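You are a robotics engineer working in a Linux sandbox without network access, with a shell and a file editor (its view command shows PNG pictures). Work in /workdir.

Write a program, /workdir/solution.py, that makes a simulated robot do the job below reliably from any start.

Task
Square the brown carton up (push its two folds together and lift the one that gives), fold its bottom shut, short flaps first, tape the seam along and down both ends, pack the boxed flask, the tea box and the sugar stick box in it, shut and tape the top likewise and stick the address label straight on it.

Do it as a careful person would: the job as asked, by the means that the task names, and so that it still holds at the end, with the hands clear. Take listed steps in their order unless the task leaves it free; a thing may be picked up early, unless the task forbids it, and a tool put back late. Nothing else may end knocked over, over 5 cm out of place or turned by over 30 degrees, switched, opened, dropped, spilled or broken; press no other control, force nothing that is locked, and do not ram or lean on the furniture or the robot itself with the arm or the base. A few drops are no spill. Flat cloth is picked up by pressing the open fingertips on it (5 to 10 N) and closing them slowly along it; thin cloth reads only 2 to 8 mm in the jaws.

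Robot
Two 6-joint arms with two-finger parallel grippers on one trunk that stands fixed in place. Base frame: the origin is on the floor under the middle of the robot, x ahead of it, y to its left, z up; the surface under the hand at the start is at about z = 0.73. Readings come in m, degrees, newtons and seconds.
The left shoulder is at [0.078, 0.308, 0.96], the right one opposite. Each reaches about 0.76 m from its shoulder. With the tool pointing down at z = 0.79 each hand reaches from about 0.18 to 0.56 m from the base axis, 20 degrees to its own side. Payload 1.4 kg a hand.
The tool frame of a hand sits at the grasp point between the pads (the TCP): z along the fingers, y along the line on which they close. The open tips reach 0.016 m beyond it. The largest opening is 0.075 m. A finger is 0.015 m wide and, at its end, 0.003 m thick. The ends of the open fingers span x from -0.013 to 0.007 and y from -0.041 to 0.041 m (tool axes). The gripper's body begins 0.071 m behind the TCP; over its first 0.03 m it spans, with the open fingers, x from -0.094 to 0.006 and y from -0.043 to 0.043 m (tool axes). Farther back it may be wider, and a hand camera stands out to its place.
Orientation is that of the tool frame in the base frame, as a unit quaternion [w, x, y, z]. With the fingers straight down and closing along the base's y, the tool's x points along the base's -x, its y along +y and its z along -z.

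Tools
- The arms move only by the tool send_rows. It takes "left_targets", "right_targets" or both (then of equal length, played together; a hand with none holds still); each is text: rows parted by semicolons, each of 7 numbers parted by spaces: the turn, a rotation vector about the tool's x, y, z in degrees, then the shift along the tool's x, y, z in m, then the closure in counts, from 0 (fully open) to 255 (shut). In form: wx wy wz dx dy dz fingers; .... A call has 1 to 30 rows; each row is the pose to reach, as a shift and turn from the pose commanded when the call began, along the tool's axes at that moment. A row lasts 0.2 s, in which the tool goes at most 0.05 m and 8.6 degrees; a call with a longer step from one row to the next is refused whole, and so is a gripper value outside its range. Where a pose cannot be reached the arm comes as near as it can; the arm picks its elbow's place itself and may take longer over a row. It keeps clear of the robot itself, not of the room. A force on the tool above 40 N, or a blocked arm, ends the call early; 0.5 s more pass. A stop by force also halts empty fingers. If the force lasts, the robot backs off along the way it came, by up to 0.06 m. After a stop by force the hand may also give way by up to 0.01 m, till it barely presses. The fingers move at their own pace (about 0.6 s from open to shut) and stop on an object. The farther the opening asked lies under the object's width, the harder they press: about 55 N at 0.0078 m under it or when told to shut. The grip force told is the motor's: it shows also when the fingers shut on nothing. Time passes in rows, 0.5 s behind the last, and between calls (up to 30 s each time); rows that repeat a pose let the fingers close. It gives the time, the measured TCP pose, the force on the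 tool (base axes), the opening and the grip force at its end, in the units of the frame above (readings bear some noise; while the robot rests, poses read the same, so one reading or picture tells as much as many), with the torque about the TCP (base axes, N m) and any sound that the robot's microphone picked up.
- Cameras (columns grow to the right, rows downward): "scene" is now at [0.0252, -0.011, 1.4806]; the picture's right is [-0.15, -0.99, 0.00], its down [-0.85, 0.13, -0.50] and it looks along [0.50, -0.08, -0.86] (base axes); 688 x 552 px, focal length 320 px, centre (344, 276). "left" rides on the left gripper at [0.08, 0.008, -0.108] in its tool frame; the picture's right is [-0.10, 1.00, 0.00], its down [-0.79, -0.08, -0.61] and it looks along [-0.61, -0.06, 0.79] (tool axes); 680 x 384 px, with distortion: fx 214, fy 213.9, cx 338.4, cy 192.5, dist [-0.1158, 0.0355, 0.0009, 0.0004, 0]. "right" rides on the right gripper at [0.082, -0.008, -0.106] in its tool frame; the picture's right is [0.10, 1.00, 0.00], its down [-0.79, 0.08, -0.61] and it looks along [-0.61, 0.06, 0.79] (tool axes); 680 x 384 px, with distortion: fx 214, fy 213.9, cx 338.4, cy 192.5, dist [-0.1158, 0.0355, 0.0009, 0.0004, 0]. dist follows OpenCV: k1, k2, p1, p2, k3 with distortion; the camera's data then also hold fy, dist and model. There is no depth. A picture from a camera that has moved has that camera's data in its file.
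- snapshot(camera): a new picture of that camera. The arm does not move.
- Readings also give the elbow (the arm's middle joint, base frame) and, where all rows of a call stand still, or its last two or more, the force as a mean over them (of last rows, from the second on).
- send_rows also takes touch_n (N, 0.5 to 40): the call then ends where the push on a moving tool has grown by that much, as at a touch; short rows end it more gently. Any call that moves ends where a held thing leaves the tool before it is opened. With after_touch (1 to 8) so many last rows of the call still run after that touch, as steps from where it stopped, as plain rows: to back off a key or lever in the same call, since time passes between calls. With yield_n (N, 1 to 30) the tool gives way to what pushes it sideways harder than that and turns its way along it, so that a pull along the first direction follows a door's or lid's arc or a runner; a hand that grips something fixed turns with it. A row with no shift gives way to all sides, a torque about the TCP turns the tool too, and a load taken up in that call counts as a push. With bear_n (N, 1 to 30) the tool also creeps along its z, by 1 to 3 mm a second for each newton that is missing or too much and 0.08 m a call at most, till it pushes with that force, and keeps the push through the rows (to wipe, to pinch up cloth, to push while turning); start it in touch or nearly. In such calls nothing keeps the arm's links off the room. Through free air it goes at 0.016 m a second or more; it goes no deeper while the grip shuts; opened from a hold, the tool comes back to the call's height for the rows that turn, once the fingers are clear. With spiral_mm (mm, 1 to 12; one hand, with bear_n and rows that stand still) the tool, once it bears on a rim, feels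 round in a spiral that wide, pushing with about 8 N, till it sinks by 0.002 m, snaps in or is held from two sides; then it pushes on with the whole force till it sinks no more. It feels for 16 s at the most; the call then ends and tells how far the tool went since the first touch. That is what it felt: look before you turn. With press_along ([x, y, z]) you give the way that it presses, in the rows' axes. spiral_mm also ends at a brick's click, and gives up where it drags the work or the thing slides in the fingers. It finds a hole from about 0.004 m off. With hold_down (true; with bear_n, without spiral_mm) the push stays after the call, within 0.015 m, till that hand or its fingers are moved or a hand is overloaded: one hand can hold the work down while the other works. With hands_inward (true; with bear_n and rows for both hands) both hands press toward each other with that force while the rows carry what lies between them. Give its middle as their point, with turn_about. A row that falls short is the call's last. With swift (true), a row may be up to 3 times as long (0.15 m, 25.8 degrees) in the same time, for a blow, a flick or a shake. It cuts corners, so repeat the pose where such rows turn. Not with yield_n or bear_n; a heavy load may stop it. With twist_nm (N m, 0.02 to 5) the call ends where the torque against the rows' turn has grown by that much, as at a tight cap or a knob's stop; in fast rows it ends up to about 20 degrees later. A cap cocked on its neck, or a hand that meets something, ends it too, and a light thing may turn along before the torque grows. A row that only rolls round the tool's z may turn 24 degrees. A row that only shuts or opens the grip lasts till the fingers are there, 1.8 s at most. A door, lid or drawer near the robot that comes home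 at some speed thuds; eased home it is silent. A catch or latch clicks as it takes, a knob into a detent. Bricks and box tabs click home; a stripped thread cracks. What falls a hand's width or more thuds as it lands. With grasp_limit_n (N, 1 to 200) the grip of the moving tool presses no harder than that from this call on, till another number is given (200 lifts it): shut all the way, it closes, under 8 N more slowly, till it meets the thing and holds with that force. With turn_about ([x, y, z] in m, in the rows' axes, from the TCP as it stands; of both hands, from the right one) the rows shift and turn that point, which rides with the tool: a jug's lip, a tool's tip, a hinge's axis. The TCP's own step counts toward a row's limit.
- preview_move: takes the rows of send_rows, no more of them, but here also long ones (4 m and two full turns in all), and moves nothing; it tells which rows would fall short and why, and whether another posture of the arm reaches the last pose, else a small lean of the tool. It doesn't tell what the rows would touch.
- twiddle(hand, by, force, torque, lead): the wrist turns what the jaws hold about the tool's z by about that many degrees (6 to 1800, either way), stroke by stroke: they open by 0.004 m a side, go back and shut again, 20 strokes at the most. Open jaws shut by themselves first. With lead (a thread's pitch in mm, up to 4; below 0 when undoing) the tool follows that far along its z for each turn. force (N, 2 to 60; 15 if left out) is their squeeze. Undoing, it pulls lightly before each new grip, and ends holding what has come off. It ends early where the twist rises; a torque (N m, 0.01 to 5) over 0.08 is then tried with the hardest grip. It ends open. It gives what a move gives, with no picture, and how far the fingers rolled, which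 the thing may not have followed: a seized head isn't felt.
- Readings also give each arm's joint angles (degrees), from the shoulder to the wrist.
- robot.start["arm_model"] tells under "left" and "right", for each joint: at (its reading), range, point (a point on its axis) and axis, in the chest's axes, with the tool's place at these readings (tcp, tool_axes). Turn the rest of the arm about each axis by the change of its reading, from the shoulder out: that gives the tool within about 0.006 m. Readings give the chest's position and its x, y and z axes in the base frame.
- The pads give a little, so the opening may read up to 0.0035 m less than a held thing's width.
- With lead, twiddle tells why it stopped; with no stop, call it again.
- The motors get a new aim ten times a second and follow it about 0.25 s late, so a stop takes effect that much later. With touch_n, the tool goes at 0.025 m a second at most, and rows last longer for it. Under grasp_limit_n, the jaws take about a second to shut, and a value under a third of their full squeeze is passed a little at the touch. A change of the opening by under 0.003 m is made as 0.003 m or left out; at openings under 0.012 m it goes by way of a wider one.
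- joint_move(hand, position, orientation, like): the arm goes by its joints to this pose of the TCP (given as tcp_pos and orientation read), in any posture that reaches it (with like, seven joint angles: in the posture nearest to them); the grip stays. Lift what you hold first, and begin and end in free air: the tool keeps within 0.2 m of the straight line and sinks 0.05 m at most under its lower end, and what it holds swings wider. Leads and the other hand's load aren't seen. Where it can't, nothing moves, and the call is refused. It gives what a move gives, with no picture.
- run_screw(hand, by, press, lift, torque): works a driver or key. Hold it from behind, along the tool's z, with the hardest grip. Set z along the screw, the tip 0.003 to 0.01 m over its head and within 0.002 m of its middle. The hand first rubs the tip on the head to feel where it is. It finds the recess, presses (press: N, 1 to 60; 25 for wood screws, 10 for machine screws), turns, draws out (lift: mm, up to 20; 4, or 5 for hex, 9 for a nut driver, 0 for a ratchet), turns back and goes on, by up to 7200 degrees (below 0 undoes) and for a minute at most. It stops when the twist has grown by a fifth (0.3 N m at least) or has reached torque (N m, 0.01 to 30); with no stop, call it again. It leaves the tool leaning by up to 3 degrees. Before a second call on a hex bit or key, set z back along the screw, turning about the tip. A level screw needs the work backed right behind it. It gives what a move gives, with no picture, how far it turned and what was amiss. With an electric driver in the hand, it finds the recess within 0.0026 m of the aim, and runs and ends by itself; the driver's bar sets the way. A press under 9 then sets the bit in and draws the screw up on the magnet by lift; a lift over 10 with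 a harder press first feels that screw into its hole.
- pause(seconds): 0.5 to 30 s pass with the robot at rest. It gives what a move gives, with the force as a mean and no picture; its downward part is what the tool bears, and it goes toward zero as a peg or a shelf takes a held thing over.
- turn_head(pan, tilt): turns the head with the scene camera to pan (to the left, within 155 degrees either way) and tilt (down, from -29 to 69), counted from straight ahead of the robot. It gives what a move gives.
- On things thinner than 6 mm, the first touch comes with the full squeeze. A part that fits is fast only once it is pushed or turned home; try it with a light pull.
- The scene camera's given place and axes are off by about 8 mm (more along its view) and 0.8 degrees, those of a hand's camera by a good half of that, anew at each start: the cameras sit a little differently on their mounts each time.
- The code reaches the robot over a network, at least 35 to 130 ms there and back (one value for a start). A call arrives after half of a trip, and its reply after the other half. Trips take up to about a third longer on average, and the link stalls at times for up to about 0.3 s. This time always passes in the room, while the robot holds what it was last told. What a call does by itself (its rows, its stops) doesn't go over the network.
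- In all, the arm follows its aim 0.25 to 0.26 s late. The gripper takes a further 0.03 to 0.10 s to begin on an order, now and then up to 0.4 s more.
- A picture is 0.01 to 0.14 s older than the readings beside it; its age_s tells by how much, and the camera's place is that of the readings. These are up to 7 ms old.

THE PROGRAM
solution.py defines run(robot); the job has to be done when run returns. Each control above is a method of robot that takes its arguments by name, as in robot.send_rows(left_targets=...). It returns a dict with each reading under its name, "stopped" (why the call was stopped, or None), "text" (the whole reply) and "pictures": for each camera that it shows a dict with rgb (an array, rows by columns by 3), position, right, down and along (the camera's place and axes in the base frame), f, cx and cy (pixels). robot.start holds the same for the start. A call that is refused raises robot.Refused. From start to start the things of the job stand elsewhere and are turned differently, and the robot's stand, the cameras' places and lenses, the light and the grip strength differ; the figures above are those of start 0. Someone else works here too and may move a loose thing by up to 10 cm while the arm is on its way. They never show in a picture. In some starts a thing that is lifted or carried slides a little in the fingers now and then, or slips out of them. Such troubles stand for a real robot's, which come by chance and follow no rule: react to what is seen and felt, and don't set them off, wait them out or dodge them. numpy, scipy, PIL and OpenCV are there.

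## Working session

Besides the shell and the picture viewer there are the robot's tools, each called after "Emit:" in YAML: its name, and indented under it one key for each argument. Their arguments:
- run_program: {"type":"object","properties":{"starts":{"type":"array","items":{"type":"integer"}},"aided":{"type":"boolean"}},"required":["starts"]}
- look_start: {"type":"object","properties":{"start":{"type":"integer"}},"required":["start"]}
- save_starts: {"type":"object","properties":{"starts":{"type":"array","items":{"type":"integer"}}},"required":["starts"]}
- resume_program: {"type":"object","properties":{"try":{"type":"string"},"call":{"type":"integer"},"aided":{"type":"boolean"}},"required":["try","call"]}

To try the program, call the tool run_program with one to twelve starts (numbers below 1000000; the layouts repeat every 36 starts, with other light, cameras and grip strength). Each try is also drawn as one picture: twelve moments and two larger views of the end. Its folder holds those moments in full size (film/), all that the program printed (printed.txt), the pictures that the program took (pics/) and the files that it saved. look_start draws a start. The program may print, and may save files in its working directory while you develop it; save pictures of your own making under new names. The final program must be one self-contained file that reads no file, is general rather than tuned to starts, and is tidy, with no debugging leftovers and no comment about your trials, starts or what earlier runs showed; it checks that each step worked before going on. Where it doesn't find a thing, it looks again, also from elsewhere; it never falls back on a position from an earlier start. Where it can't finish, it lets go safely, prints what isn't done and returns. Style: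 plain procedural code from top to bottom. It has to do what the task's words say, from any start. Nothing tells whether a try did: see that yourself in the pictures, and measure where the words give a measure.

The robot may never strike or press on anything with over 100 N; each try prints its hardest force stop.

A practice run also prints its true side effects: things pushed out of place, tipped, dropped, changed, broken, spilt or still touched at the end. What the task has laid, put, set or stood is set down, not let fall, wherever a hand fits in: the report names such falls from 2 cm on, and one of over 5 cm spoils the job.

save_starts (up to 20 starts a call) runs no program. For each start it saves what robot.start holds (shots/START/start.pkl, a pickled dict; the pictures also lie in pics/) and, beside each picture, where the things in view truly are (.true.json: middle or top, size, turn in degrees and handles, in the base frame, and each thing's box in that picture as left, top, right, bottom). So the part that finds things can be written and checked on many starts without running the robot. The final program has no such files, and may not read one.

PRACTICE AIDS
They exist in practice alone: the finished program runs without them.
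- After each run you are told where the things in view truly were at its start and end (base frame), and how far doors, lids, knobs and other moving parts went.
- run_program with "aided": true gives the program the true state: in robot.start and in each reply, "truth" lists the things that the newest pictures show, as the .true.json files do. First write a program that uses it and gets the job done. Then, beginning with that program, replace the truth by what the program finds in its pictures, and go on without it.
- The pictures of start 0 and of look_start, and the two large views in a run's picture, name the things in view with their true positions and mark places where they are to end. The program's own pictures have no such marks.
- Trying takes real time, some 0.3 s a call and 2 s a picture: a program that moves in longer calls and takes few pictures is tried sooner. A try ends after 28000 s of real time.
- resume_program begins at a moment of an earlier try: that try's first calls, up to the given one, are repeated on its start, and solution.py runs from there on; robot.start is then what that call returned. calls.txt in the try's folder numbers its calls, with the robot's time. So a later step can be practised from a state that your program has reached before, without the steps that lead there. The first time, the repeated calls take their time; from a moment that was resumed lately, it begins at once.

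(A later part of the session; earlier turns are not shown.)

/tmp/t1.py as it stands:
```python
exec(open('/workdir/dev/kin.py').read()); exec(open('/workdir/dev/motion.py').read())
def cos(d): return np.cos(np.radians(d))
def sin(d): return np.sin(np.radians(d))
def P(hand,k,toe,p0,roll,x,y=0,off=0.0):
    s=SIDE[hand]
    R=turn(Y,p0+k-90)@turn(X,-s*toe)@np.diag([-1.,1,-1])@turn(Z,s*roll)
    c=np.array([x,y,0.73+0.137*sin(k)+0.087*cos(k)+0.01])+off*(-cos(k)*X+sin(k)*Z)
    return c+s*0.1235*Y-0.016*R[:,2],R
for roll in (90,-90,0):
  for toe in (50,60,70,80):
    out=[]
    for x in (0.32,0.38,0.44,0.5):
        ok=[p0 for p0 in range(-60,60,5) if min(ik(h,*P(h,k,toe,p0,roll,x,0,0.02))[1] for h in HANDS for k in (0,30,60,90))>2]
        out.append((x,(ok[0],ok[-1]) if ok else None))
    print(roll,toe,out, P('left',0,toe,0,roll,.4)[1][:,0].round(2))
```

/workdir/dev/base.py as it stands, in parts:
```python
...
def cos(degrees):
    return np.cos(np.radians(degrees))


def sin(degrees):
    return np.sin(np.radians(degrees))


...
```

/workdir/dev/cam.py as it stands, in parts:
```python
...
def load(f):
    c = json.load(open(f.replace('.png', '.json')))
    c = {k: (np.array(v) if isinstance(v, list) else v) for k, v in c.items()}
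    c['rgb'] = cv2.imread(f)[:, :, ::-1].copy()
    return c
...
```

```bash
cd /workdir/dev; for f in ex37.py hold.py hold2.py gun2.py tape.py pack.py label.py ex42.py; do echo "#### $f"; cat $f; done
```

```text
#### ex37.py


def main(robot):
    c, yaw = upright_frame(); print(c, yaw)
    world()
    for name in SIZES: WORLD.pop(name, None)
    box = (c, yaw, 0.835)
    obstacle("carton", c, yaw, 0.18, 0.25, 0.19)
    goal = (np.array([0.455, -0.15, 0.8]), 5, 0.835)
    short_flaps(box, goal, False)
    box = goal if MOCK else (*upright_frame(), 0.835); print(box)
    obstacle("carton", box[0], box[1], 0.18, 0.25, 0.19)
    box = long_flaps(box, 7)
    goal = (np.array([0.46, -0.13, 0.8]), 55, 0.835)
    move("left", *[rolled(blend(box, goal, f), -1, 77, down=2) for f in np.linspace(0.1, 1, 10)], speed=0.06, spin=20); rep("steered", ["left"]); truth()
    box = goal if MOCK else (*upright_frame(), 0.835); print(box)
    obstacle("carton", box[0], box[1], 0.18, 0.25, 0.125)
    hand_over(box)
#### hold.py


TOE = {1: 68, -1: 62}


def rolled(box, side, phi, width=0.0, down=4, twist=0.45, out=0.0, rise=0.0):
    r = 0.062
    return at_box("left", box, 0.09 + out, side * (0.085 - r * sin(phi) + 0.002 * cos(phi)), r * cos(phi) + 0.002 * sin(phi) + rise, TOE[side],
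                  side * phi, -90, width, push=(0, 0, -down), twist=side * twist)


def press(box, n, h, f, width=0.0):
    return at_box("right", box, 0.01, n, h, 32, np.interp(h, [0.02, 0.1], [0, 12]), -90, width, push=(0, 0, -f), x=-0.013)


def straddle(box, h, f=0.0, out=0.0, brace=0.0):
    return at_box("left", box, 0.095 + out, 0, h, 45, 0, -90, 0.044, push=(-brace, 0, -f), x=0.007)


def assume(hand, w):
    STATE["way"][hand] = w; STATE["aim"][hand] = sagged(hand, w[0], w[1], w[3], np.zeros(6))


#### hold2.py


def across(box, s, h, f=0.0):
    """right hand's long edge laid across the seam"""
    c, yaw, rim = box
    R = tool(yaw, 46)
    seam = np.array([*c[:2], rim + 0.004 + h]) + s * heading(yaw + 90)
    return way(seam + 0.035 * heading(yaw) - R @ [-0.013, 0, 0.016], R, 0.0, -f * Z, seam)


def steady(box, h, f=0.0, brace=0.0):
    c, yaw, rim = box
    R = tool(yaw - 125, 55)
    tip = np.array([*c[:2], rim + 0.004 + h]) - 0.015 * heading(yaw + 90) + 0.03 * heading(yaw)
    return way(tip - R @ [-0.013, 0, 0.016], R, 0.0, -f * Z + brace * heading(yaw + 90), tip)


def hand_over2(box):
    jump("right", *across(box, -0.02, 0.09))
    move("right", across(box, -0.02, 0.03), speed=0.08, grasp_limit_n=200); trim("right")
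    follow({"right": [across(box, -0.02, 0.02), across(box, -0.02, 0.016, 8)], "left": [rolled(box, -1, 77), rolled(box, -1, 77, 0, 1, 0.1)]}, speed=0.06); rep("both"); truth()
    move("left", rolled(box, -1, 77, 0.014, 0, 0, 0, 0.005), rolled(box, -1, 77, 0.014, 0, 0, 0, 0.005), rolled(box, -1, 77, 0.014, 0, 0, 0.07, 0.01), speed=0.08); truth()
    move("right", across(box, -0.02, 0.0, 13), speed=0.06); rep("flat", ["right"]); truth()
    c, yaw = box_frame(); box = (c, yaw, box[2])
    move("left", straddle(box, 0.05, 0, 0.06), straddle(box, 0.04), straddle(box, 0.012), speed=0.1)
    follow({"left": [straddle(box, 0.004), straddle(box, 0.004, 15)], "right": [across(box, -0.02, 0, 13), across(box, -0.02, 0, 0)]}, speed=0.05)
    untrim("right")
    move("right", across(box, -0.02, 0.05), across(box, -0.12, 0.12), speed=0.1); rep("held"); truth()
    return box
#### gun2.py


ROLLER = np.array([0.1415, -0.0505, 0.0])
GRASP = np.array([-0.052, -0.018, -0.003])
BALANCE = np.array([0.02, 0.0, 0.0])
HOLD = frame([sin(15), 0, -cos(15)], x=X)


def with_gun(G, point, spot, hold=HOLD, width=0.0, push=(0, 0, 0), weight=3.8):
    """The way of the right hand that puts the gun's `spot` at `point`, with the gun's axes G."""
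    origin = np.asarray(point) - G @ spot
    p = origin + G @ GRASP
    push = np.asarray(push, float)
    return way(p, G @ hold, width, push + weight * Z, p, np.cross(point - p, push) + np.cross(origin + G @ BALANCE - p, weight * Z))


def upright(t, alpha):
    u = -cos(alpha) * Z - sin(alpha) * t
    w = np.cross(Z, t)
    return np.column_stack([u, np.cross(w, u), w])


def shift_gun(start, yaw, goal, goal_yaw):
    hold = tool(0, 65)
    def at(point, a, rise=0.0, width=0.0, weight=0.0):
        return with_gun(turn(Z, a), np.array([*point[:2], 0.756 + rise]), GRASP, hold, width, weight=weight)
    jump("right", *at(start, yaw, 0.09))
    move("right", at(start, yaw, 0.06, 0.06), at(start, yaw, 0, 0.06), speed=0.1)
    move("right", at(start, yaw), grasp_limit_n=200); rep("grip", ["right"])
    move("right", at(start, yaw, 0.015, weight=3.8), at(goal, goal_yaw, 0.015, weight=3.8), at(goal, goal_yaw, 0.002, weight=2), speed=0.1, spin=30)
    move("right", at(goal, goal_yaw), at(goal, goal_yaw, 0, 0.06), at(goal, goal_yaw, 0, 0.06), at(goal, goal_yaw, 0.09, 0.06), speed=0.1)


def take_gun(point, yaw):
    def at(rise=0.0, width=0.0, weight=0.0):
        return with_gun(turn(Z, yaw), np.array([*point[:2], 0.756 + rise]), GRASP, HOLD, width, weight=weight)
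    jump("right", *at(0.09))
    move("right", at(0.06, 0.06), at(0, 0.06), speed=0.1)
    move("right", at(), grasp_limit_n=200); rep("grip", ["right"])
    move("right", at(0.01, weight=3.8), at(0.1, weight=3.8), speed=0.1)


def gun_truth():
    truth(show=False); truth(show=False)
    g = TRUTH["red tape gun"]
    print(g["centre"], g["yaw"], g["tilt"])
    return np.array(g["centre"]) + turn(Z, g["yaw"]) @ GRASP, g["yaw"]


def taping(box, s, h, alpha, push=(0, 0)):
    c, yaw, rim = box
    t = heading(yaw + 90)
    return with_gun(upright(t, alpha), np.array([*c[:2], rim + 0.004 + h]) + s * t, ROLLER, push=push[0] * t + push[1] * Z)
#### tape.py


GUN_BALLS = np.array([[0.033, 0.0075, 0, 0.06], [0.1, -0.035, 0, 0.036], [0.135, -0.045, 0, 0.03], [-0.09, -0.018, 0, 0.02], [-0.135, -0.018, 0, 0.02]])


def take_gun(point, yaw):
    def at(rise=0.0, width=0.0, weight=0.0):
        return with_gun(turn(Z, yaw), np.array([*point[:2], 0.756 + rise]), GRASP, HOLD, width, weight=weight)
    set_grip("right", 0.06)
    travel("right", at(0.06, 0.06))
    move("right", at(0.045, 0.06), speed=0.1); trim("right")
    move("right", at(0, 0.06), speed=0.1)
    move("right", at(), grasp_limit_n=200); rep("grip", ["right"])
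    WORLD.pop("red tape gun", None)
    HELD["right"] = np.c_[(GUN_BALLS[:, :3] - GRASP) @ HOLD, GUN_BALLS[:, 3]]
    move("right", at(0.01, weight=3.8), at(0.09, weight=3.8), speed=0.1)


def tape(box):
    c, yaw, rim = box
    bias = 0.0
    def roller():
        p, R = pose("right")
        r = p + R @ HOLD.T @ (ROLLER - GRASP) - [*c[:2], rim + 0.004]
        return np.array([r @ heading(yaw + 90), r @ heading(yaw), r[2]])
    def roll(*stops, speed=0.05, tag=""):
        nonlocal bias
        move("right", *[taping((c + bias * heading(yaw), yaw, rim), *stop) for stop in stops], speed=speed)
        bias = np.clip(bias - 0.6 * roller()[1], -0.015, 0.015)
        print(tag, roller().round(3), force("right").round(), STATE["last"].get("heard", ""))
    move("right", taping(box, -0.155, -0.06, 0), speed=0.06); trim("right"); rep("before", ["right"])
    move("left", straddle(box, 0.004, 16, 0, 2))
    roll((-0.1355, -0.06, 0), (-0.1355, -0.06, 0, (6, 0)), speed=0.04, tag="wall")
    wall, h = roller()[0], -0.005
    roll((wall, h, 3, (5, 1.5)), speed=0.04, tag="up")
    while h < 0.04 and roller()[0] < wall + 0.014:
        h += 0.005
        roll((wall, h, 6, (4, 1.5)), tag="step")
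    s, _, top = roller()
    roll((s + 0.004, top, 8, (3, 0)), (s + 0.006, top, 8, (2, -7)), speed=0.06, tag="landed")
    roll((-0.07, 0.012, 8, (1.5, -7)), tag="in"); truth()
    roll((-0.108, 0.012, 8, (0, -6)), tag="back")
    roll((-0.06, 0.012, 8, (1, -6)), tag="along")
    roll((-0.02, 0.012, 10, (1, -7)), tag="along")
    move("left", straddle(box, 0.004, 0), straddle(box, 0.04, 0, 0.02), at_box("left", box, 0.1, 0.14, 0.06, 45, 0, -90, 0), speed=0.1)
    for s, alpha in ((0.02, 20), (0.06, 32), (0.1, 42)):
        roll((s, 0.012, alpha, (1, -6)), speed=0.06, tag="along")
    move("left", steady(box, 0.05), steady(box, 0.01), speed=0.1)
    move("left", steady(box, 0, 15), speed=0.08); rep("steady", ["left"]); truth()
    s = 0.1
    while s < 0.17 and roller()[2] > -0.005:
        s += 0.01
        roll((s, 0.01, 45, (1, -5)), tag="edge")
    roll((0.138, -0.025, 45), (0.1355, -0.025, 45, (-6, 0)), tag="wall")
    roll((0.1355, -0.008, 45, (-6, 0)), speed=0.04, tag="up")
    roll((0.1355, -0.06, 45, (-6, -1)), speed=0.04, tag="down"); truth()
    roll((0.1355, -0.06, 25, (-6, 0)), speed=0.04, tag="tilt")
    roll((0.14, -0.055, 30), (0.17, -0.03, 40), (0.17, 0.04, 40), speed=0.06, tag="away")
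    untrim("right")
    move("left", steady(box, 0, 0), steady(box, 0.04), at_box("left", box, 0.1, 0.16, 0.06, 45, 0, -90, 0), speed=0.1)
#### pack.py


SIZES = {"boxed flask": (0.17, 0.054, 0.054), "tea box": (0.115, 0.052, 0.042), "sugar stick box": (0.11, 0.045, 0.035)}
WEIGHT = {"boxed flask": 2.5, "tea box": 0.7, "sugar stick box": 1.0}


def holding(name, centre, G, pitch, ahead, width=0.0, weight=0.0, push=(0, 0, 0)):
    """The way of a hand that holds a box with its middle at `centre` and axes G."""
    p = centre + G @ [ahead, 0, SIZES[name][2] / 2 - 0.007]
    return way(p, G @ tool(0, pitch), width, weight * Z + push, centre)


def take_box(hand, name, centre, yaw, pitch, ahead):
    length, width, height = SIZES[name]
    def at(rise, *rest):
        return holding(name, np.array([*centre[:2], 0.73 + height / 2 + rise]), turn(Z, yaw), pitch, ahead, *rest)
    set_grip(hand, 0.075)
    travel(hand, at(0.06, 0.075))
    move(hand, at(0.035, 0.075), speed=0.1); trim(hand)
    move(hand, at(0, 0.075), speed=0.08)
    move(hand, at(0), grasp_limit_n=14); rep("grip " + name, [hand])
    WORLD.pop(name)
    move(hand, at(0.01, 0, WEIGHT[name]), at(0.07, 0, WEIGHT[name]), speed=0.1); rep("lifted", [hand])
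    p, R = at(0)[:2]
    points = np.array([*centre[:2], 0.73 + height / 2]) + np.outer(np.linspace(-0.5, 0.5, 4) * (length - width), heading(yaw))
    HELD[hand] = np.c_[(points - p) @ R, np.full(4, 0.7 * width)]


def pack_box(name, c, yaw, pitch, ahead, s, n0, n1, tilt):
    length, width, height = SIZES[name]
    def at(n, rise, lean=tilt, opening=0.0, weight=WEIGHT[name], along=s):
        low = width / 2 * sin(abs(lean)) + height / 2 * cos(lean)
        centre = np.array([*c[:2], 0.7375 + low + rise]) + along * heading(yaw - 90) + n * heading(yaw)
        return holding(name, centre, turn(Z, yaw - 90) @ turn(X, lean) @ turn(Y, -np.interp(rise, [0.1, 0.22], [0, 8])), pitch, ahead, opening, weight)
    travel("left", at(0, 0.22, 0, along=0.01))
    move("left", at(0, 0.2, 0, along=0.01), speed=0.06); trim("left"); rep("over", ["left"]); truth(); truth("left")
    move("left", at(0, 0.13, 0, along=0.015), at(n0 / 2, 0.09, tilt / 2), at(n0, 0.06), speed=0.08); rep("in", ["left"]); truth()
    move("left", at(n0, 0.008), at(n1, 0.005), speed=0.05); rep("aside", ["left"]); truth()
    move("left", at(n1 - 0.003 * np.sign(tilt), -0.004, weight=0), speed=0.04); rep("down", ["left"]); truth("left")
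    n = n1 - 0.003 * np.sign(tilt)
    HELD["left"] = np.zeros((0, 4))
    move("left", *[at(n, 0, opening=width + 0.006, weight=0)] * 3, at(n - 0.04 * np.tan(np.radians(tilt)), 0.04, opening=width + 0.006, weight=0), speed=0.05); truth()
    move("left", at(0, 0.1, 0, 0.04, 0, 0.02), at(0, 0.22, 0, 0.04, 0, 0.01), speed=0.12); truth(); truth("left")
    print(TRUTH[name])


def upright_frame():
    truth(show=False); truth(show=False)
    c = TRUTH["brown carton"]
    yaw = (c["yaw"] + 90 + 60) % 180 - 60
    m = np.array(c["centre"])
    other = np.array(TRUTH["back wall"]["centre"])
    return m + 0.087 * np.sign((other - m) @ heading(yaw)) * heading(yaw), yaw
#### label.py


def label_way(tip, yaw, pitch, width):
    R = tool(yaw, pitch, 90)
    return way(tip - R @ [-0.003, 0, 0.016], R, width)


def take_label(end, yaw):
    d = heading(yaw)
    set_grip("left", 0.04)
    travel("left", label_way(end - 0.04 * d, yaw, 23, 0.04))
    move("left", label_way(end - 0.02 * d, yaw, 23, 0.04), speed=0.08); trim("left")
    move("left", label_way(end + 0.015 * d, yaw, 23, 0.04), speed=0.05); rep("at", ["left"]); truth("left")
    move("left", label_way(end + 0.015 * d, yaw, 23, 0), grasp_limit_n=20); rep("grip", ["left"]); truth("left")
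    for back, up, pitch in ((0.02, 0.005, 23), (0.05, 0.015, 23), (0.08, 0.04, 23), (0.11, 0.08, 21)):
        move("left", label_way(end + (0.015 - back) * d + up * Z, yaw, pitch, 0), speed=0.05); rep("pull", ["left"]); truth("left"); print(TRUTH["address label"])
    truth()


def stick_label(box):
    c, yaw, rim = box
    def point(s, h):
        return np.array([*c[:2], rim + 0.004 + h]) + s * heading(yaw + 90) + 0.045 * heading(yaw)
    def left(s, h, pitch, width=0.0):
        return label_way(point(s, h), yaw - 90, pitch, width)
    def right(s, h, f=0.0, width=0.0):
        R = tool(yaw, 58)
        return way(point(s, h) - R @ [-0.013, 0, 0.016], R, width, -f * Z, point(s, h))
    set_grip("right", 0)
    travel("right", right(-0.13, 0.06))
    move("left", left(0.03, 0.065, 12), speed=0.06); trim("left")
    for a in ((0.03, 0.047, 12), (0.036, 0.03, 14), (0.04, 0.015, 20), (0.041, 0.006, 26)):
        move("left", left(*a), speed=0.04); rep("lay", ["left"]); truth("left", False); print(TRUTH["address label"])
    move("right", right(-0.03, 0.04), right(-0.03, 0.01), speed=0.1)
    move("right", right(-0.03, 0, 6), speed=0.05); rep("press", ["right"]); truth("left", False); print(TRUTH["address label"])
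    move("left", left(0.041, 0.012, 28, 0.014), left(0.041, 0.012, 28, 0.014), speed=0.04); truth("left", False); print(TRUTH["address label"])
    move("left", left(0.08, 0.014, 28, 0.014), speed=0.04); rep("out", ["left"]); truth("left", False); print(TRUTH["address label"])
    move("left", left(0.16, 0.06, 28, 0.014), speed=0.1); truth(show=False)
    move("right", right(-0.05, 0, 6), right(0.05, 0, 6), speed=0.04); rep("wiped", ["right"]); truth("left", False); print(TRUTH["address label"])
    move("right", right(0.05, 0.02), right(0, 0.02, 0, 0.05), right(0, 0, 8, 0.05), right(0.025, 0, 8, 0.05), right(-0.025, 0, 8, 0.05), right(-0.025, 0.04, 0, 0.05), speed=0.05)
#### ex42.py


def main(robot):
    robot.turn_head(pan=-10, tilt=58)
    WORLD["all"] = (np.array([0.6, 0, 0.73]), np.eye(3), np.array([0.4, 0.8, 0.04]))
    WORLD["leaf"] = (np.array([0.9, -0.2, 0.73]), np.eye(3), np.array([0.25, 0.3, 0.28]))
    for hand in HANDS:
        travel(hand, way([0.2, 0.56 * SIDE[hand], 1.02], tool(45 * SIDE[hand], 70), 0.075))
    truth(show=False); truth(show=False)
    world()
    del WORLD["all"]
    t = TRUTH["tea box"]
    yaw = (t["yaw"] + 20 + 90) % 180 - 110
    take_box("left", "tea box", np.array(t["centre"]), yaw, 70, 0.0)
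    WORLD["all"] = (np.array([0.6, 0, 0.73]), np.eye(3), np.array([0.4, 0.8, 0.06]))
    truth(show=False); truth(show=False)
    chance = np.random.default_rng(1)
    data = []
    def note():
        r = STATE["last"]
        seen = [t for t in r.get("truth", []) if t["name"] == "tea box"]
        data.append(({k: v for k, v in r.items() if k not in ("pictures", "truth", "text")}, STATE["aim"]["left"], seen))
    k = 0
    while k < 14:
        p = chance.uniform([0.32, -0.08, 0.86], [0.52, 0.25, 0.98])
        R = tool(chance.uniform(-90, 20), chance.uniform(30, 85), chance.choice([0, 0, 50, -50, 90]))
        q, m = ik("left", p, R)
        if m < 10 or clearance("left", q) < 0.03:
            continue
        k += 1
        travel("left", way(p, R, 0)); note()
        for j in (0, 4, 5, 3) if k <= 3 else (0,):
            for d in (5, 0, -5, 0):
                points, axes = fk("left", q + d * np.eye(6)[j] * (1 if j == 0 else 1.8))
                move("left", way(points[-1], axes, 0), speed=0.15); note()
    import pickle
    pickle.dump(data, open("data.pkl", "wb"))
```

```bash
cd /workdir/dev; for f in S.py V.py t1.py mont.py mock.py dbg2.py; do echo "#### $f"; cat $f; done; ls ../runs | tail -20; ls ../runs/083* | head -30
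```

```text
#### S.py
"""offline access to the source"""
import types, glob, pickle, json, cv2, numpy as np
from cam import load
from V import sheet, draw
def source(): return "".join(open(f).read() for f in sorted(glob.glob("/workdir/src/[0-9]_*.py")))
def mod():
    N = types.ModuleType("N"); exec(compile(source(), "src", "exec"), N.__dict__); return N
class Still:
    """a robot that shows given pictures"""
    def __init__(s, last, files): s.start = last; s.files = files
    def snapshot(s, camera): return dict(s.start, pictures={camera: load(s.files[camera])})
    def turn_head(s, **k): pass
#### V.py
import types, pickle, glob, json, cv2, numpy as np
from cam import load
def mod(*files):
    N = types.ModuleType("N"); N.MOCK = True; exec("".join(open("/workdir/dev/"+f).read() for f in files), N.__dict__); return N
def shots(run):
    LOG, SHOTS = pickle.load(open(f"/workdir/runs/{run}/log.pkl", "rb"))
    files = sorted(glob.glob(f"/workdir/runs/{run}/pics/*.png"), key=lambda f: int(f.split("/")[-1].split("_")[0]))[-len(SHOTS):]
    return list(zip(files, SHOTS))
def draw(N, view, parts, crop=None, scale=3):
    uv = N.project(view, np.concatenate(parts)); H, W = view["rgb"].shape[:2]
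    x0, y0, x1, y1 = crop or (max(int(uv[:,0].min())-20,0), max(int(uv[:,1].min())-20,0), min(int(uv[:,0].max())+20,W), min(int(uv[:,1].max())+20,H))
    im = cv2.resize(view["rgb"][y0:y1, x0:x1], None, fx=scale, fy=scale, interpolation=cv2.INTER_CUBIC)[:, :, ::-1].copy()
    for p in parts:
        h = cv2.convexHull(np.round(((N.project(view, p) - [x0, y0] + .5) * scale - .5) * 16).astype(np.int32))
        cv2.polylines(im, [h], True, (0, 255, 255), 1, cv2.LINE_AA, 4)
    return im
def sheet(ims, cols, name="a"):
    h = max(i.shape[0] for i in ims); w = max(i.shape[1] for i in ims); S = np.zeros((h * -(-len(ims) // cols), w * cols, 3), np.uint8)
    for k, i in enumerate(ims): S[k // cols * h:k // cols * h + i.shape[0], k % cols * w:k % cols * w + i.shape[1]] = i
    cv2.imwrite(f"/workdir/v/{name}.png", S); print(S.shape)
#### t1.py
from S import *
from V import shots
import sys,time
N=mod(); ims=[]
TR={"flask":"boxed flask","tea":"tea box","sugar":"sugar stick box","gun":"red tape gun","feeder":"label feeder","leaflet":"leaflet"}
def one(tag,last,f,T):
    N.begin(Still(last,{"scene":f})); t=time.time()
    try: N.calibrate_scene()
    except N.Trouble as e: print(tag,e); return
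    N.THINGS.clear(); v=N.look(); s=""; parts=[]
    for n in(*N.BOXES,"flat","gun","feeder","leaflet"):
        ok=N.find(n,v); s+=" %s %.2f"%(n[:4],N.STATE["match"][n])
        if ok:
            c,yaw,size=N.THINGS[n]; parts+=N.posed(N.shape(n,v)[0],*c[:2],yaw)[::1 if n!="flat" else 2]
            if n=="flat" and "brown carton" in T:
                t_=T["brown carton"]; tc=np.array(t_["centre"])-0.085*N.heading(t_["yaw"]+180); s+=" (%d,%d,%d)"%(*((c-tc)[:2]*1000).round(),round(N.wrap(yaw-t_["yaw"]-90,180)))
            elif TR.get(n) in T:
                t_=T[TR[n]]; s+=" (%d,%d,%d)"%(*((c-t_["centre"])[:2]*1000).round(),round(N.wrap(yaw-t_["yaw"]-90*(n in("feeder","leaflet")),180)))
    print(tag,np.round(N.STATE["edges"],3),s,"%.1fs"%(time.time()-t))
    w=dict(v,rgb=np.where(v["hidden"][...,None],v["rgb"]//2+np.uint8([100,0,0]),v["rgb"])); ims.append(draw(N,w,parts,(100,40,660,420),.9))
if sys.argv[1]=="runs":
  for run in('083_start0','083_start3','083_start9','083_start19','083_start27','084_start22'):
    S=shots(run); T={}
    for f,(cam,last,seen) in S[::-1]: T.update(seen)
    one(run,S[1][1][1],S[1][0],T)
else:
  for s in map(int,sys.argv[1:]):
    f=f'../shots/{s}/pics/000_scene.png'; one(s,pickle.load(open(f'../shots/{s}/start.pkl','rb')),f,{t['name']:t for t in json.load(open(f.replace('.png','.true.json')))['things']})
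sheet(ims[:9],3)
#### mont.py
#!/usr/bin/env python3
"""mont.py out cols scale [crop=x0,y0,x1,y1] files..."""
import sys, os
from PIL import Image, ImageDraw
out, cols, scale = sys.argv[1], int(sys.argv[2]), float(sys.argv[3])
fs = sys.argv[4:]; crop = None; ims = []
for f in fs:
    if f.startswith('crop='):
        crop = tuple(map(int, f[5:].split(','))) if f[5:] else None; continue
    im = Image.open(f).convert('RGB')
    if crop: im = im.crop(crop)
    im = im.resize((int(im.width*scale), int(im.height*scale)), Image.LANCZOS)
    ImageDraw.Draw(im).text((3, 3), os.path.basename(f), fill=(255, 0, 0)); ims.append(im)
w, h = max(i.width for i in ims), max(i.height for i in ims)
W = Image.new('RGB', (w*min(cols, len(ims)), h*((len(ims)+cols-1)//cols)))
for i, im in enumerate(ims): W.paste(im, (i % cols*w, i//cols*h))
W.save('/workdir/v/'+out+'.png'); print(W.size)
#### mock.py
"""dry run: python mock.py runs/NNN  (kinematics only, truth frozen at that run's last snapshots)"""
import sys, pickle, runpy, numpy as np
ns = runpy.run_path("/workdir/solution.py", init_globals={"MOCK": True})
LOG, SHOTS = pickle.load(open(sys.argv[1] + '/log.pkl', 'rb'))
truth = {}
for _, last, seen in SHOTS: truth.update(seen)
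class Refused(Exception): pass
class Robot:
    Refused = Refused
    def __init__(s):
        s.start = dict(last, truth=list(truth.values())); s.r = dict(s.start, stopped=None, text='', pictures={c: None for c in ('scene', 'left', 'right')})
    def joint_move(s, hand, position, orientation):
        q, m = ns['ik'](hand, np.array(position), ns['quat_matrix'](orientation))
        if m < 1: print('JUMP UNREACHABLE', hand, np.round(position, 3), q.round(), round(m, 1), 'line', sys._getframe(2).f_lineno)
        s.r = dict(s.r, **{hand + '_tcp_pos': position, hand + '_orientation': orientation}); return s.r
    def send_rows(s, left_targets=None, right_targets=None, **k):
        for hand, t in (('left', left_targets), ('right', right_targets)):
            if t:
                row = [float(x) for x in t.split(';')[-1].split()]
                R = ns['quat_matrix'](s.r[hand + '_orientation'])
                s.r = dict(s.r, **{hand + '_tcp_pos': list(s.r[hand + '_tcp_pos'] + R @ row[3:6]), hand + '_orientation': ns['matrix_quat'](R @ ns['Rot'].from_rotvec(np.radians(row[:3])).as_matrix())})
        return s.r
    def __getattr__(s, n): return lambda **k: s.r
import io, contextlib, os
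os.chdir('/tmp')
out = io.StringIO()
try:
    with contextlib.redirect_stdout(out): ns['run'](Robot())
finally:
    print('\n'.join(l for l in out.getvalue().splitlines() if 'REACH' in l)[:3000] or 'dry run ok')
#### dbg2.py
MOCK = globals().get("MOCK", False)

def rep(tag, hands=HANDS):
    s = "%s t=%.1f" % (tag, STATE["last"]["time_s"])
    for h in hands:
        p, R = pose(h); pa, Ra = STATE["way"][h][:2]
        s += " | %s p=%s e=%s r=%s F=%s o=%.4f" % (h[0], p.round(3).tolist(), ((p - pa) * 1000).round().astype(int).tolist(), rotvec(R @ Ra.T).round(1).tolist(), force(h).round().astype(int).tolist(), opening(h))
    print(s.replace(", ", ","), STATE["last"].get("heard", ""))


TRUTH = {}
SHOTS = []


def truth(camera="scene", show=True):
    r = STATE["robot"].snapshot(camera=camera)
    seen = {t["name"].replace("brown carton ", ""): t for t in r.get("truth", [])}
    TRUTH.update(seen)
    SHOTS.append((camera, {k: v for k, v in STATE["last"].items() if k not in ("pictures", "truth", "text")}, seen))
    if show:
        s = "  ".join("%s=%d" % ("".join(w[0] for w in n.split()[:2]) if "back" not in n else "k" + n.split()[1][0], t["now"]) for n, t in sorted(seen.items()) if "now" in t)
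        c = seen.get("brown carton")
        s = " ".join(w for w in s.split() if not w.endswith("=0") and w[:2] not in ("kw", "rw")) if "lw" in s else s
        print("   T:", s, (c["centre"], c["yaw"], c["tilt"]) if c else "")
    return r["pictures"][camera]


def run(robot):
    begin(robot)
    for t in robot.start.get("truth", []):
        TRUTH[t["name"].replace("brown carton ", "")] = t
    try:
        main(robot)
    finally:
        dump()


def park():
    for hand in HANDS:
        s = SIDE[hand]
        jump(hand, [0.2, 0.58 * s, 1.02], tool(60 * s, 75))


def dump():
    import pickle
    pickle.dump((LOG, SHOTS), open("log.pkl", "wb"))


def offset(hand):
    """joint lag: commanded minus measured"""
    return ik(hand, *STATE["aim"][hand])[0] - ik(hand, *pose(hand))[0]


def with_lag(hand, p, R, lag):
    points, axes = fk(hand, ik(hand, p, R)[0] + lag)
    return points[-1], axes



def world():
    for name in ("boxed flask", "tea box", "sugar stick box", "label feeder", "red tape gun"):
        if name in TRUTH:
            t = TRUTH[name]
            obstacle(name, t["centre"], t["yaw"], *t["size"])
072_start22
073_start22
074_start22
075_start22
076_start22
077_start22
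078_start22
079_start22
080_start22
081_start22
082_start22
083_start0
083_start19
083_start27
083_start3
083_start9
084_start0
084_start19
084_start22
084_start9
../runs/083_start0:
calls.txt
film
film.png
log.pkl
pics
printed.txt
solution.py

../runs/083_start19:
calls.txt
film
film.png
log.pkl
pics
printed.txt
solution.py

../runs/083_start27:
calls.txt
film
film.png
log.pkl
pics
printed.txt
solution.py

../runs/083_start3:
calls.txt
film
```

```bash
cd /workdir/dev; python3 t1.py runs; cat ../runs/080_start22/printed.txt | tail -50 | cut -c1-200; cat motion2.py | sed -n 1,60p | head -5
```

```text
083_start0 [0.253 0.351]  flas 0.57 (0,0,0) tea 0.75 (2,3,1) suga 0.80 (3,0,0) flat 0.94 (0,-2,1) gun 0.84 (3,0,2) feed 0.80 (11,1,0) leaf 0.44 1.0s
083_start3 [0.25  0.397]  flas 0.63 (-3,0,0) tea 0.75 (-2,0,0) suga 0.82 (-1,0,0) flat 0.90 (-6,1,0) gun 0.84 (1,4,0) feed 0.78 (-5,-1,2) leaf 0.48 0.8s
083_start9 [0.301 0.501]  flas 0.55 (1,3,0) tea 0.72 (2,4,1) suga 0.79 (5,3,-1) flat 0.93 (0,0,0) gun 0.83 (6,-1,0) feed 0.81 (7,1,2) leaf 0.43 0.8s
083_start19 [0.252 0.3  ]  flas 0.60 (-1,0,0) tea 0.74 (0,1,0) suga 0.83 (1,-2,0) flat 0.94 (-2,-1,0) gun 0.84 (3,1,0) feed 0.82 (6,3,-1) leaf 0.47 0.8s
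083_start27 [0.297 0.448]  flas 0.62 (-2,3,0) tea 0.74 (-2,2,1) suga 0.83 (1,1,0) flat 0.89 (-3,0,0) gun 0.84 (1,3,1) feed 0.81 (-5,0,2) leaf 0.47 0.7s
084_start22 [0.297 0.449]  flas 0.60 (-3,1,0) tea 0.74 (-2,1,-1) suga 0.82 (-1,0,0) flat 0.88 (-5,0,0) gun 0.84 (-1,6,0) feed 0.79 (-6,0,1) leaf 0.47 0.9s
(684, 1512, 3)
[ 0.4656 -0.1199  0.782 ] 56.0
[0.41, -0.504, 0.759] 60.0 0
grip t=560.9 | r p=[0.399,-0.56,0.755] e=[-1,-2,-1] r=[-0.2,-0.3,-0.7] F=[0,0,0] o=0.0218 
before t=572.0 | r p=[0.624,-0.223,0.966] e=[1,-1,-7] r=[0.1,1.1,0.0] F=[3,0,-4] o=0.0218 
wall [-0.125 -0.    -0.059] [ 7. -3. -3.] rip
up [-0.082  0.009  0.008] [ 2. -1. -2.] snap, rip, rip
landed [-0.034 -0.005  0.006] [4. 1. 5.] snap, rip
in [-0.033 -0.004  0.007] [0. 1. 0.] 
   T: kt=89 ft=90 lt=90 lw=87 rt=90 ([0.417, -0.192, 0.782], 146.0, 90)
back [-0.087 -0.002  0.006] [-4.  0. -1.] rip
along [-0.047 -0.001  0.007] [ 3. -1.  2.] rip
along [-0.006 -0.002  0.007] [ 3. -0.  2.] rip
along [0.035 0.    0.008] [4. 1. 3.] rip
along [0.073 0.    0.008] [1. 0. 3.] rip
along [0.11  0.003 0.006] [2. 2. 3.] rip
steady t=601.0 | l p=[0.484,-0.079,0.847] e=[-4,6,2] r=[1.4,0.6,0.6] F=[-5,4,17] o=0.0000 
   T: kt=89 ft=90 lt=90 lw=87 rt=90 ([0.417, -0.192, 0.782], 146.0, 90)
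edge [0.118 0.002 0.006] [1. 2. 1.] 
edge [0.128 0.001 0.006] [ 1. -0.  0.] 
edge [ 0.147 -0.01  -0.013] [ 1. -1. -5.] 
wall [ 0.139  0.007 -0.024] [-6.  1. -4.] rip
up [ 0.139 -0.    -0.015] [-5.  3. -6.] 
down [ 0.14  0.   -0.06] [-5.  4. -2.] rip, snap, rip
   T: kt=89 ft=90 lt=89 lw=87 rt=89 ([0.417, -0.192, 0.782], 146.0, 90)
tilt [ 0.144  0.013 -0.05 ] [-7.  4. -5.] snap
away [ 0.173 -0.005  0.037] [ 0. -0. -7.] 
[ 0.4656 -0.1199  0.782 ] 56.0
laid t=631.3 | r p=[0.402,-0.55,0.754] e=[2,0,2] r=[-0.5,-0.3,0.2] F=[-2,2,2] o=0.0218 
   T: kt=89 ft=90 lt=89 lw=87 rt=89 ([0.417, -0.192, 0.782], 146.0, 90)
   T: kb=90 kt=89 ft=90 lt=89 lw=87 rt=89 ([0.417, -0.192, 0.782], 146.0, 90)
   T: kb=90 kt=89 ft=90 lt=89 lw=87 rt=89 ([0.417, -0.192, 0.782], 146.0, 90)
{'name': 'address label', 'centre': [0.608, 0.232, 0.805], 'size': [0.076, 0.114, 0.0], 'yaw': -118.0, 'tilt': 0, 'foot_top_z': [0.804, 0.806]}
   T: kb=90 kt=89 ft=90 lt=89 lw=87 rt=89 ([0.417, -0.192, 0.782], 146.0, 90)

STATE = {}
LOG = []
HANDS = ("left", "right")
TRIM = np.array([4.0, 4, 4, 10, 10, 6])
```

View /workdir/runs/083_start0/film.png

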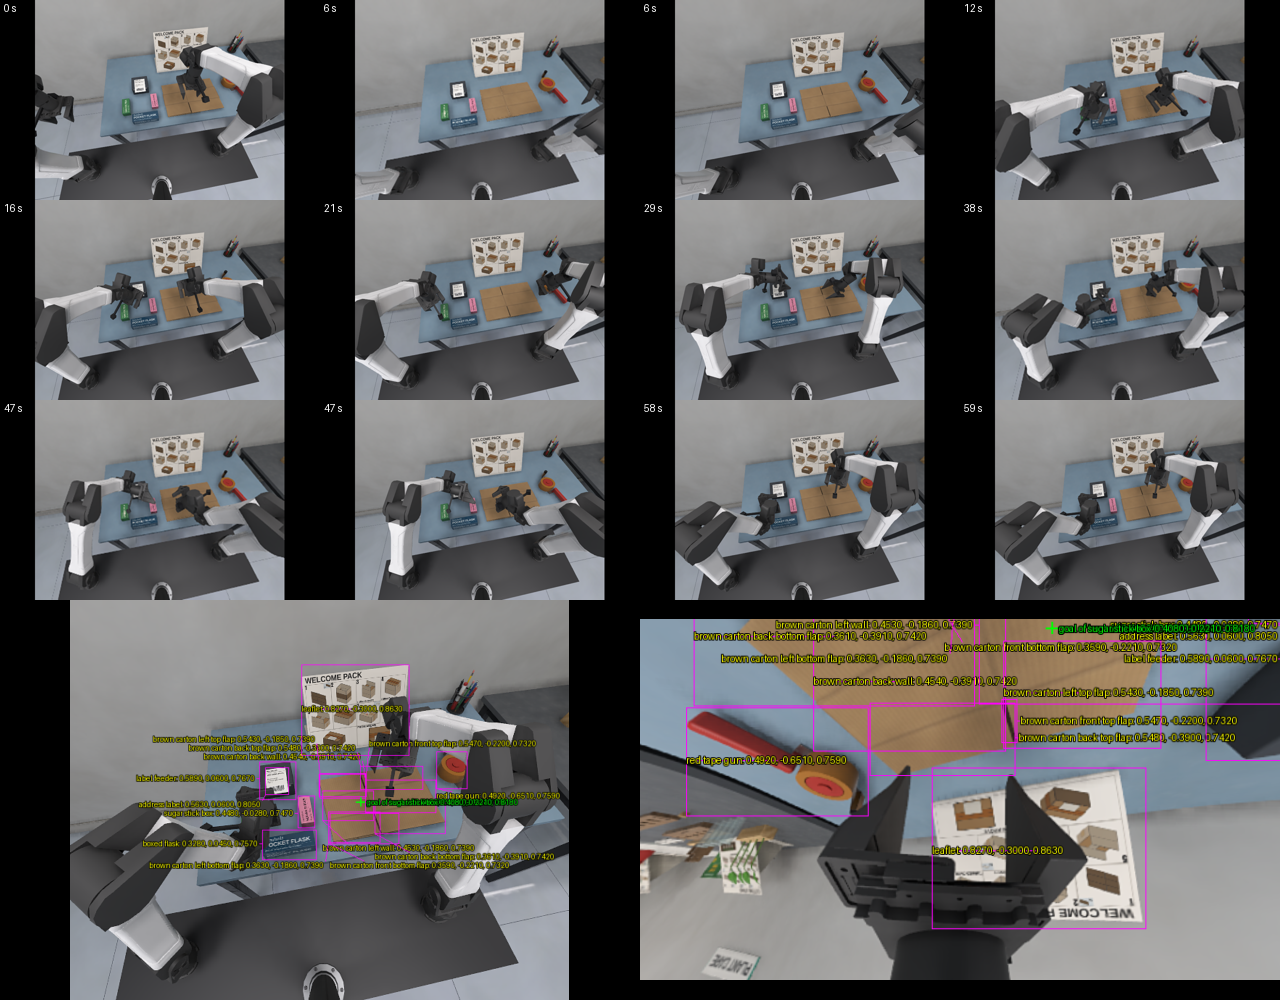

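```bash
cd /workdir/runs; for d in 07[3-9]* 08*; do echo $d $(stat -c '%y' $d/solution.py | cut -c6-19) $(stat -c '%y' $d/film.png | cut -c6-19) $(wc -l < $d/calls.txt) $(tail -1 $d/calls.txt | cut -c1-60); done; cat ../dev/plate.py | head -60
```

```text
073_start22 12-29 17:32:57 01-01 00:00:00 252 252 346.1 s snapshot
074_start22 12-29 17:35:23 01-01 00:00:00 245 245 327.5 s send_rows
075_start22 12-29 17:36:42 01-01 00:00:00 254 254 348.9 s snapshot
076_start22 12-29 17:41:04 01-01 00:00:00 328 328 442.4 s snapshot
077_start22 12-29 17:52:34 01-01 00:00:00 389 389 550.4 s snapshot
078_start22 12-29 17:59:18 01-01 00:00:00 440 440 651.4 s snapshot
079_start22 12-29 18:03:26 01-01 00:00:00 449 449 661.3 s snapshot
080_start22 12-29 18:08:27 01-01 00:00:00 443 443 650.9 s snapshot
081_start22 12-29 18:13:34 01-01 00:00:00 467 467 677.1 s snapshot
082_start22 12-29 18:18:55 01-01 00:00:00 495 495 713.8 s snapshot
083_start0 12-29 18:23:06 01-01 00:00:00 40 40 58.5 s snapshot
083_start19 12-29 18:22:54 01-01 00:00:00 40 40 62.0 s snapshot
083_start27 12-29 18:22:54 01-01 00:00:00 40 40 59.4 s snapshot
083_start3 12-29 18:22:54 01-01 00:00:00 40 40 59.0 s snapshot
083_start9 12-29 18:22:54 01-01 00:00:00 40 40 61.7 s snapshot
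084_start0 12-29 19:06:24 01-01 00:00:00 119 119 141.9 s send_rows
084_start19 12-29 19:06:25 01-01 00:00:00 119 119 152.1 s send_rows
084_start22 12-29 19:06:24 01-01 00:00:00 119 119 149.8 s send_rows
084_start9 12-29 19:06:25 01-01 00:00:00 119 119 146.6 s send_rows
from truecam import *
import cv2, pickle, glob
from scipy.ndimage import map_coordinates
from scipy.sparse import lil_matrix
cams=pickle.load(open('cams.pkl','rb'))
def outline(g):
    x0,x1,y,z=g
    return np.array([[x0,-y,z],[x1,-y,z],[x1,y,z],[x0,y,z]])
def edge_hits(c,g,reach):
    grey=cv2.GaussianBlur(c['rgb'].astype(np.float32).mean(2),(0,0),0.7)
    uv=project(c,outline(g)); mid=uv.mean(0); hits=[]
    t=np.arange(-reach,reach+.1,0.25)
    for k in range(4):
        a,b=uv[k],uv[(k+1)%4]; d=(b-a)/np.linalg.norm(b-a); n=np.array([d[1],-d[0]]); n*=np.sign(n@(a-mid))
        p=np.linspace(a,b,int(np.linalg.norm(b-a)/4))[1:-1]
        p=p[(p>reach+2).all(1)&(p<np.array(grey.shape[::-1])-reach-3).all(1)]
        if not len(p): continue
        s=p[:,None]+t[:,None]*n
        v=np.mean([map_coordinates(grey,[s[...,1]+o*d[1],s[...,0]+o*d[0]],order=1) for o in(-1.5,0,1.5)],0)
        gr=v[:,6:]-v[:,:-6]; i=gr.argmax(1); ok=(gr.max(1)>8)&(i>0)&(i<gr.shape[1]-1)
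        for pp,ii,row in zip(p[ok],i[ok],gr[ok]):
            hits.append((k,*(pp+n*(t[ii+3]+0.125*(row[ii-1]-row[ii+1])/(row[ii-1]-2*row[ii]+row[ii+1]-1e-6)))))
    return np.array(hits)
def line_res(c,g,hits):
    uv=project(c,outline(g)); k=hits[:,0].astype(int); a,b=uv[k],uv[(k+1)%4]; d=(b-a)/np.linalg.norm(b-a,axis=1)[:,None]
    return d[:,0]*(hits[:,2]-a[:,1])-d[:,1]*(hits[:,1]-a[:,0])
def box_res(c,T):
    out=[]
    for t in T:
        if 'box' in t and len(t.get('size',[]))==3 and t['name'] in('boxed flask','tea box','sugar stick box','address label','label feeder'):
            uv=project(c,corners(t)); out.append(np.r_[uv.min(0),uv.max(0)]-t['box'])
    return np.ravel(out)
def calibrate(c,g):
    x=np.zeros(6)
    for reach,scale in((14,3),(4,0.5),(3,0.3)):
        hits=edge_hits(moved(c,x),g,reach)
        x=least_squares(lambda x:np.r_[line_res(moved(c,x),g,hits),x[:3]/0.006*.3,x[3:]/0.008*.3],x,loss='cauchy',f_scale=scale).x
    return x,hits
if __name__=='__main__':
    g=np.array([-0.075,0.155,0.41,0.89]); data=[]
    for s in range(36):
        f=f'../shots/{s}/pics/000_scene.png'; c=load(f); T=json.load(open(f.replace('.png','.true.json')))['things']
        x,hits=calibrate(c,g); r=line_res(moved(c,x),g,hits); data.append((c,T,hits[np.abs(r)<0.6][::3],x))
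    def res(v):
        return np.concatenate([np.r_[line_res(moved(c,v[4+6*i:10+6*i]),v[:4],h),box_res(moved(c,v[4+6*i:10+6*i]),T)] for i,(c,T,h,x) in enumerate(data)])
    v0=np.r_[g,np.ravel([d[3] for d in data])]; sizes=[len(h)+len(box_res(c,T)) for c,T,h,x in data]
    S=lil_matrix((sum(sizes),len(v0))); S[:,:4]=1; o=0
    for i,n in enumerate(sizes): S[o:o+n,4+6*i:10+6*i]=1; o+=n
    s=least_squares(res,v0,jac_sparsity=S,loss='soft_l1',f_scale=.5,x_scale=0.001,max_nfev=40); g=s.x[:4]; print(g.round(4),np.abs(s.fun).mean())
    X=s.x[4:].reshape(-1,6); print(X.mean(0).round(4),X.std(0).round(4))
    E=[]
    for c,T,h,_ in data:
        x,hits=calibrate(c,g); r=box_res(moved(c,x),T).reshape(-1,2); E.append([*np.median(r,0),*np.bincount(hits[:,0].astype(int),minlength=4)])
    E=np.array(E); print(E[:,:2].mean(0),E[:,:2].std(0)); print(E[np.abs(E[:,:2]).max(1)>0.6].round(1))
```

```bash
cd /workdir; python3 - <<'E'
import json,numpy as np
def h(a): return np.array([np.cos(np.radians(a)),np.sin(np.radians(a))])
for s in range(36):
    T={t['name']:t for t in json.load(open(f'shots/{s}/pics/000_scene.true.json'))['things']}
    for c in ('left','right'):
        for t in json.load(open(f'shots/{s}/pics/000_{c}.true.json'))['things']: T.setdefault(t['name'],t)
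    o="%2d"%s
    for n,k in(("brown carton","C"),("boxed flask","F"),("tea box","T"),("sugar stick box","S"),("label feeder","L"),("red tape gun","G"),("leaflet","P")):
        if n in T:
            t=T[n]; c=np.array(t['centre'][:2]); y=t['yaw']
            if k=="C": c=c-0.085*h(y+180)
            if k in "CLP": y+=90
            if k!="G": y=(y+90)%180-90
            o+=" %s %.2f %5.2f %3d"%(k,*c,y)
        else: o+=" %s ?"%k
    print(o)
E
```

```text
 0 C ? F 0.33  0.04 -90 T 0.43  0.17   1 S 0.45 -0.03   0 L 0.59  0.06   0 G ? P ?
 1 C ? F 0.32  0.14  75 T 0.49  0.18 -74 S 0.44  0.07   2 L ? G ? P ?
 2 C ? F 0.40  0.10 -90 T 0.52  0.17  33 S 0.55 -0.03   0 L ? G ? P ?
 3 C 0.42 -0.28  -6 F 0.32  0.07 -85 T 0.37  0.25 -49 S 0.48  0.05  77 L ? G ? P ?
 4 C ? F 0.27  0.05 -90 T 0.39  0.11  17 S 0.44 -0.07 -12 L ? G ? P ?
 5 C ? F 0.37  0.08 -84 T 0.56  0.17  81 S 0.51  0.02  -8 L 0.67  0.02 -13 G ? P ?
 6 C 0.51 -0.24  -3 F 0.45  0.20  86 T 0.62  0.25 -66 S 0.58  0.07  -2 L ? G ? P ?
 7 C 0.44 -0.24   5 F 0.38  0.24 -82 T 0.51  0.20 -84 S 0.42  0.05  24 L ? G ? P ?
 8 C ? F 0.42  0.15  88 T 0.53  0.30 -72 S 0.53  0.12 -13 L ? G ? P ?
 9 C ? F 0.38  0.20 -90 T 0.50  0.30  -7 S 0.50  0.12   0 L 0.64  0.21   0 G ? P ?
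10 C 0.31 -0.30   7 F 0.26  0.08 -78 T 0.39  0.04 -12 S 0.54 -0.09  30 L 0.56  0.06   4 G ? P ?
11 C ? F 0.26  0.12  86 T 0.41  0.25  10 S 0.38  0.10  -4 L 0.57  0.12  12 G ? P 0.72 -0.22  15
12 C 0.51 -0.31  19 F 0.33  0.10 -86 T 0.46  0.05  18 S 0.48  0.20  17 L ? G ? P ?
13 C 0.48 -0.31  -3 F 0.27  0.06 -84 T 0.40  0.12  27 S 0.40 -0.01  46 L 0.54  0.06   0 G ? P ?
14 C ? F 0.31  0.18 -90 T 0.41  0.23 -85 S 0.57  0.10   5 L 0.64  0.21  -1 G ? P ?
15 C 0.46 -0.36   9 F 0.36  0.03  86 T 0.48  0.11 -26 S 0.52 -0.07   8 L ? G ? P ?
16 C ? F 0.32  0.05  84 T 0.46  0.16  -5 S 0.44 -0.00  -9 L ? G ? P ?
17 C ? F 0.38  0.10 -90 T 0.50  0.21 -57 S 0.53  0.00 -14 L 0.64  0.11   0 G ? P ?
18 C ? F 0.39  0.12 -87 T 0.52  0.17  89 S 0.51  0.03  25 L 0.70  0.02   2 G ? P ?
19 C 0.44 -0.34   2 F 0.33  0.04 -86 T 0.45  0.15 -68 S 0.45 -0.06  18 L 0.60 -0.00  19 G ? P ?
20 C ? F 0.43  0.10 -90 T 0.51  0.23  14 S 0.54  0.04 -65 L ? G ? P ?
21 C 0.53 -0.32   6 F 0.42  0.02 -88 T 0.55  0.04   3 S 0.71 -0.04   0 L ? G ? P ?
22 C 0.45 -0.25   5 F 0.38  0.19  85 T 0.50  0.17  66 S 0.63  0.00 -36 L ? G ? P ?
23 C 0.41 -0.16   4 F 0.37  0.21 -90 T 0.53  0.36  42 S 0.48  0.13   7 L 0.66  0.18 -26 G ? P ?
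24 C 0.44 -0.21  10 F 0.33  0.15 -90 T 0.49  0.23  23 S 0.43  0.09 -14 L ? G ? P ?
25 C 0.40 -0.18   3 F 0.29  0.26 -87 T 0.45  0.21 -16 S 0.42  0.10   3 L 0.60  0.15  14 G 0.40 -0.48   7 P ?
26 C 0.46 -0.18  10 F 0.34  0.14  89 T 0.43  0.24 -60 S 0.45  0.07   0 L 0.59  0.22   7 G ? P ?
27 C 0.50 -0.30  21 F 0.38  0.25  85 T 0.50  0.18 -65 S 0.42  0.05  36 L ? G ? P ?
28 C ? F 0.42 -0.00  82 T 0.56  0.16  69 S 0.53 -0.06   2 L ? G ? P ?
29 C 0.44 -0.25   0 F 0.33  0.12 -75 T 0.45  0.22 -51 S 0.46  0.06  -9 L ? G ? P ?
30 C 0.49 -0.35   0 F 0.38  0.04 -78 T 0.50 -0.02  80 S 0.39 -0.10  -3 L ? G ? P ?
31 C ? F 0.33  0.09 -86 T 0.50  0.16  19 S 0.43  0.01  86 L ? G ? P ?
32 C 0.49 -0.35   0 F 0.39  0.03  85 T 0.49  0.09  41 S 0.51 -0.05  61 L 0.64  0.01   0 G ? P ?
33 C 0.49 -0.33 -26 F 0.38  0.16 -88 T 0.47  0.10  78 S 0.46 -0.04  -2 L 0.63  0.02 -34 G ? P ?
34 C 0.45 -0.21  13 F 0.32  0.11 -89 T 0.40  0.26   8 S 0.47  0.14  59 L ? G ? P ?
35 C ? F 0.35  0.12  89 T 0.56  0.19  89 S 0.50  0.01 -12 L ? G ? P ?
```

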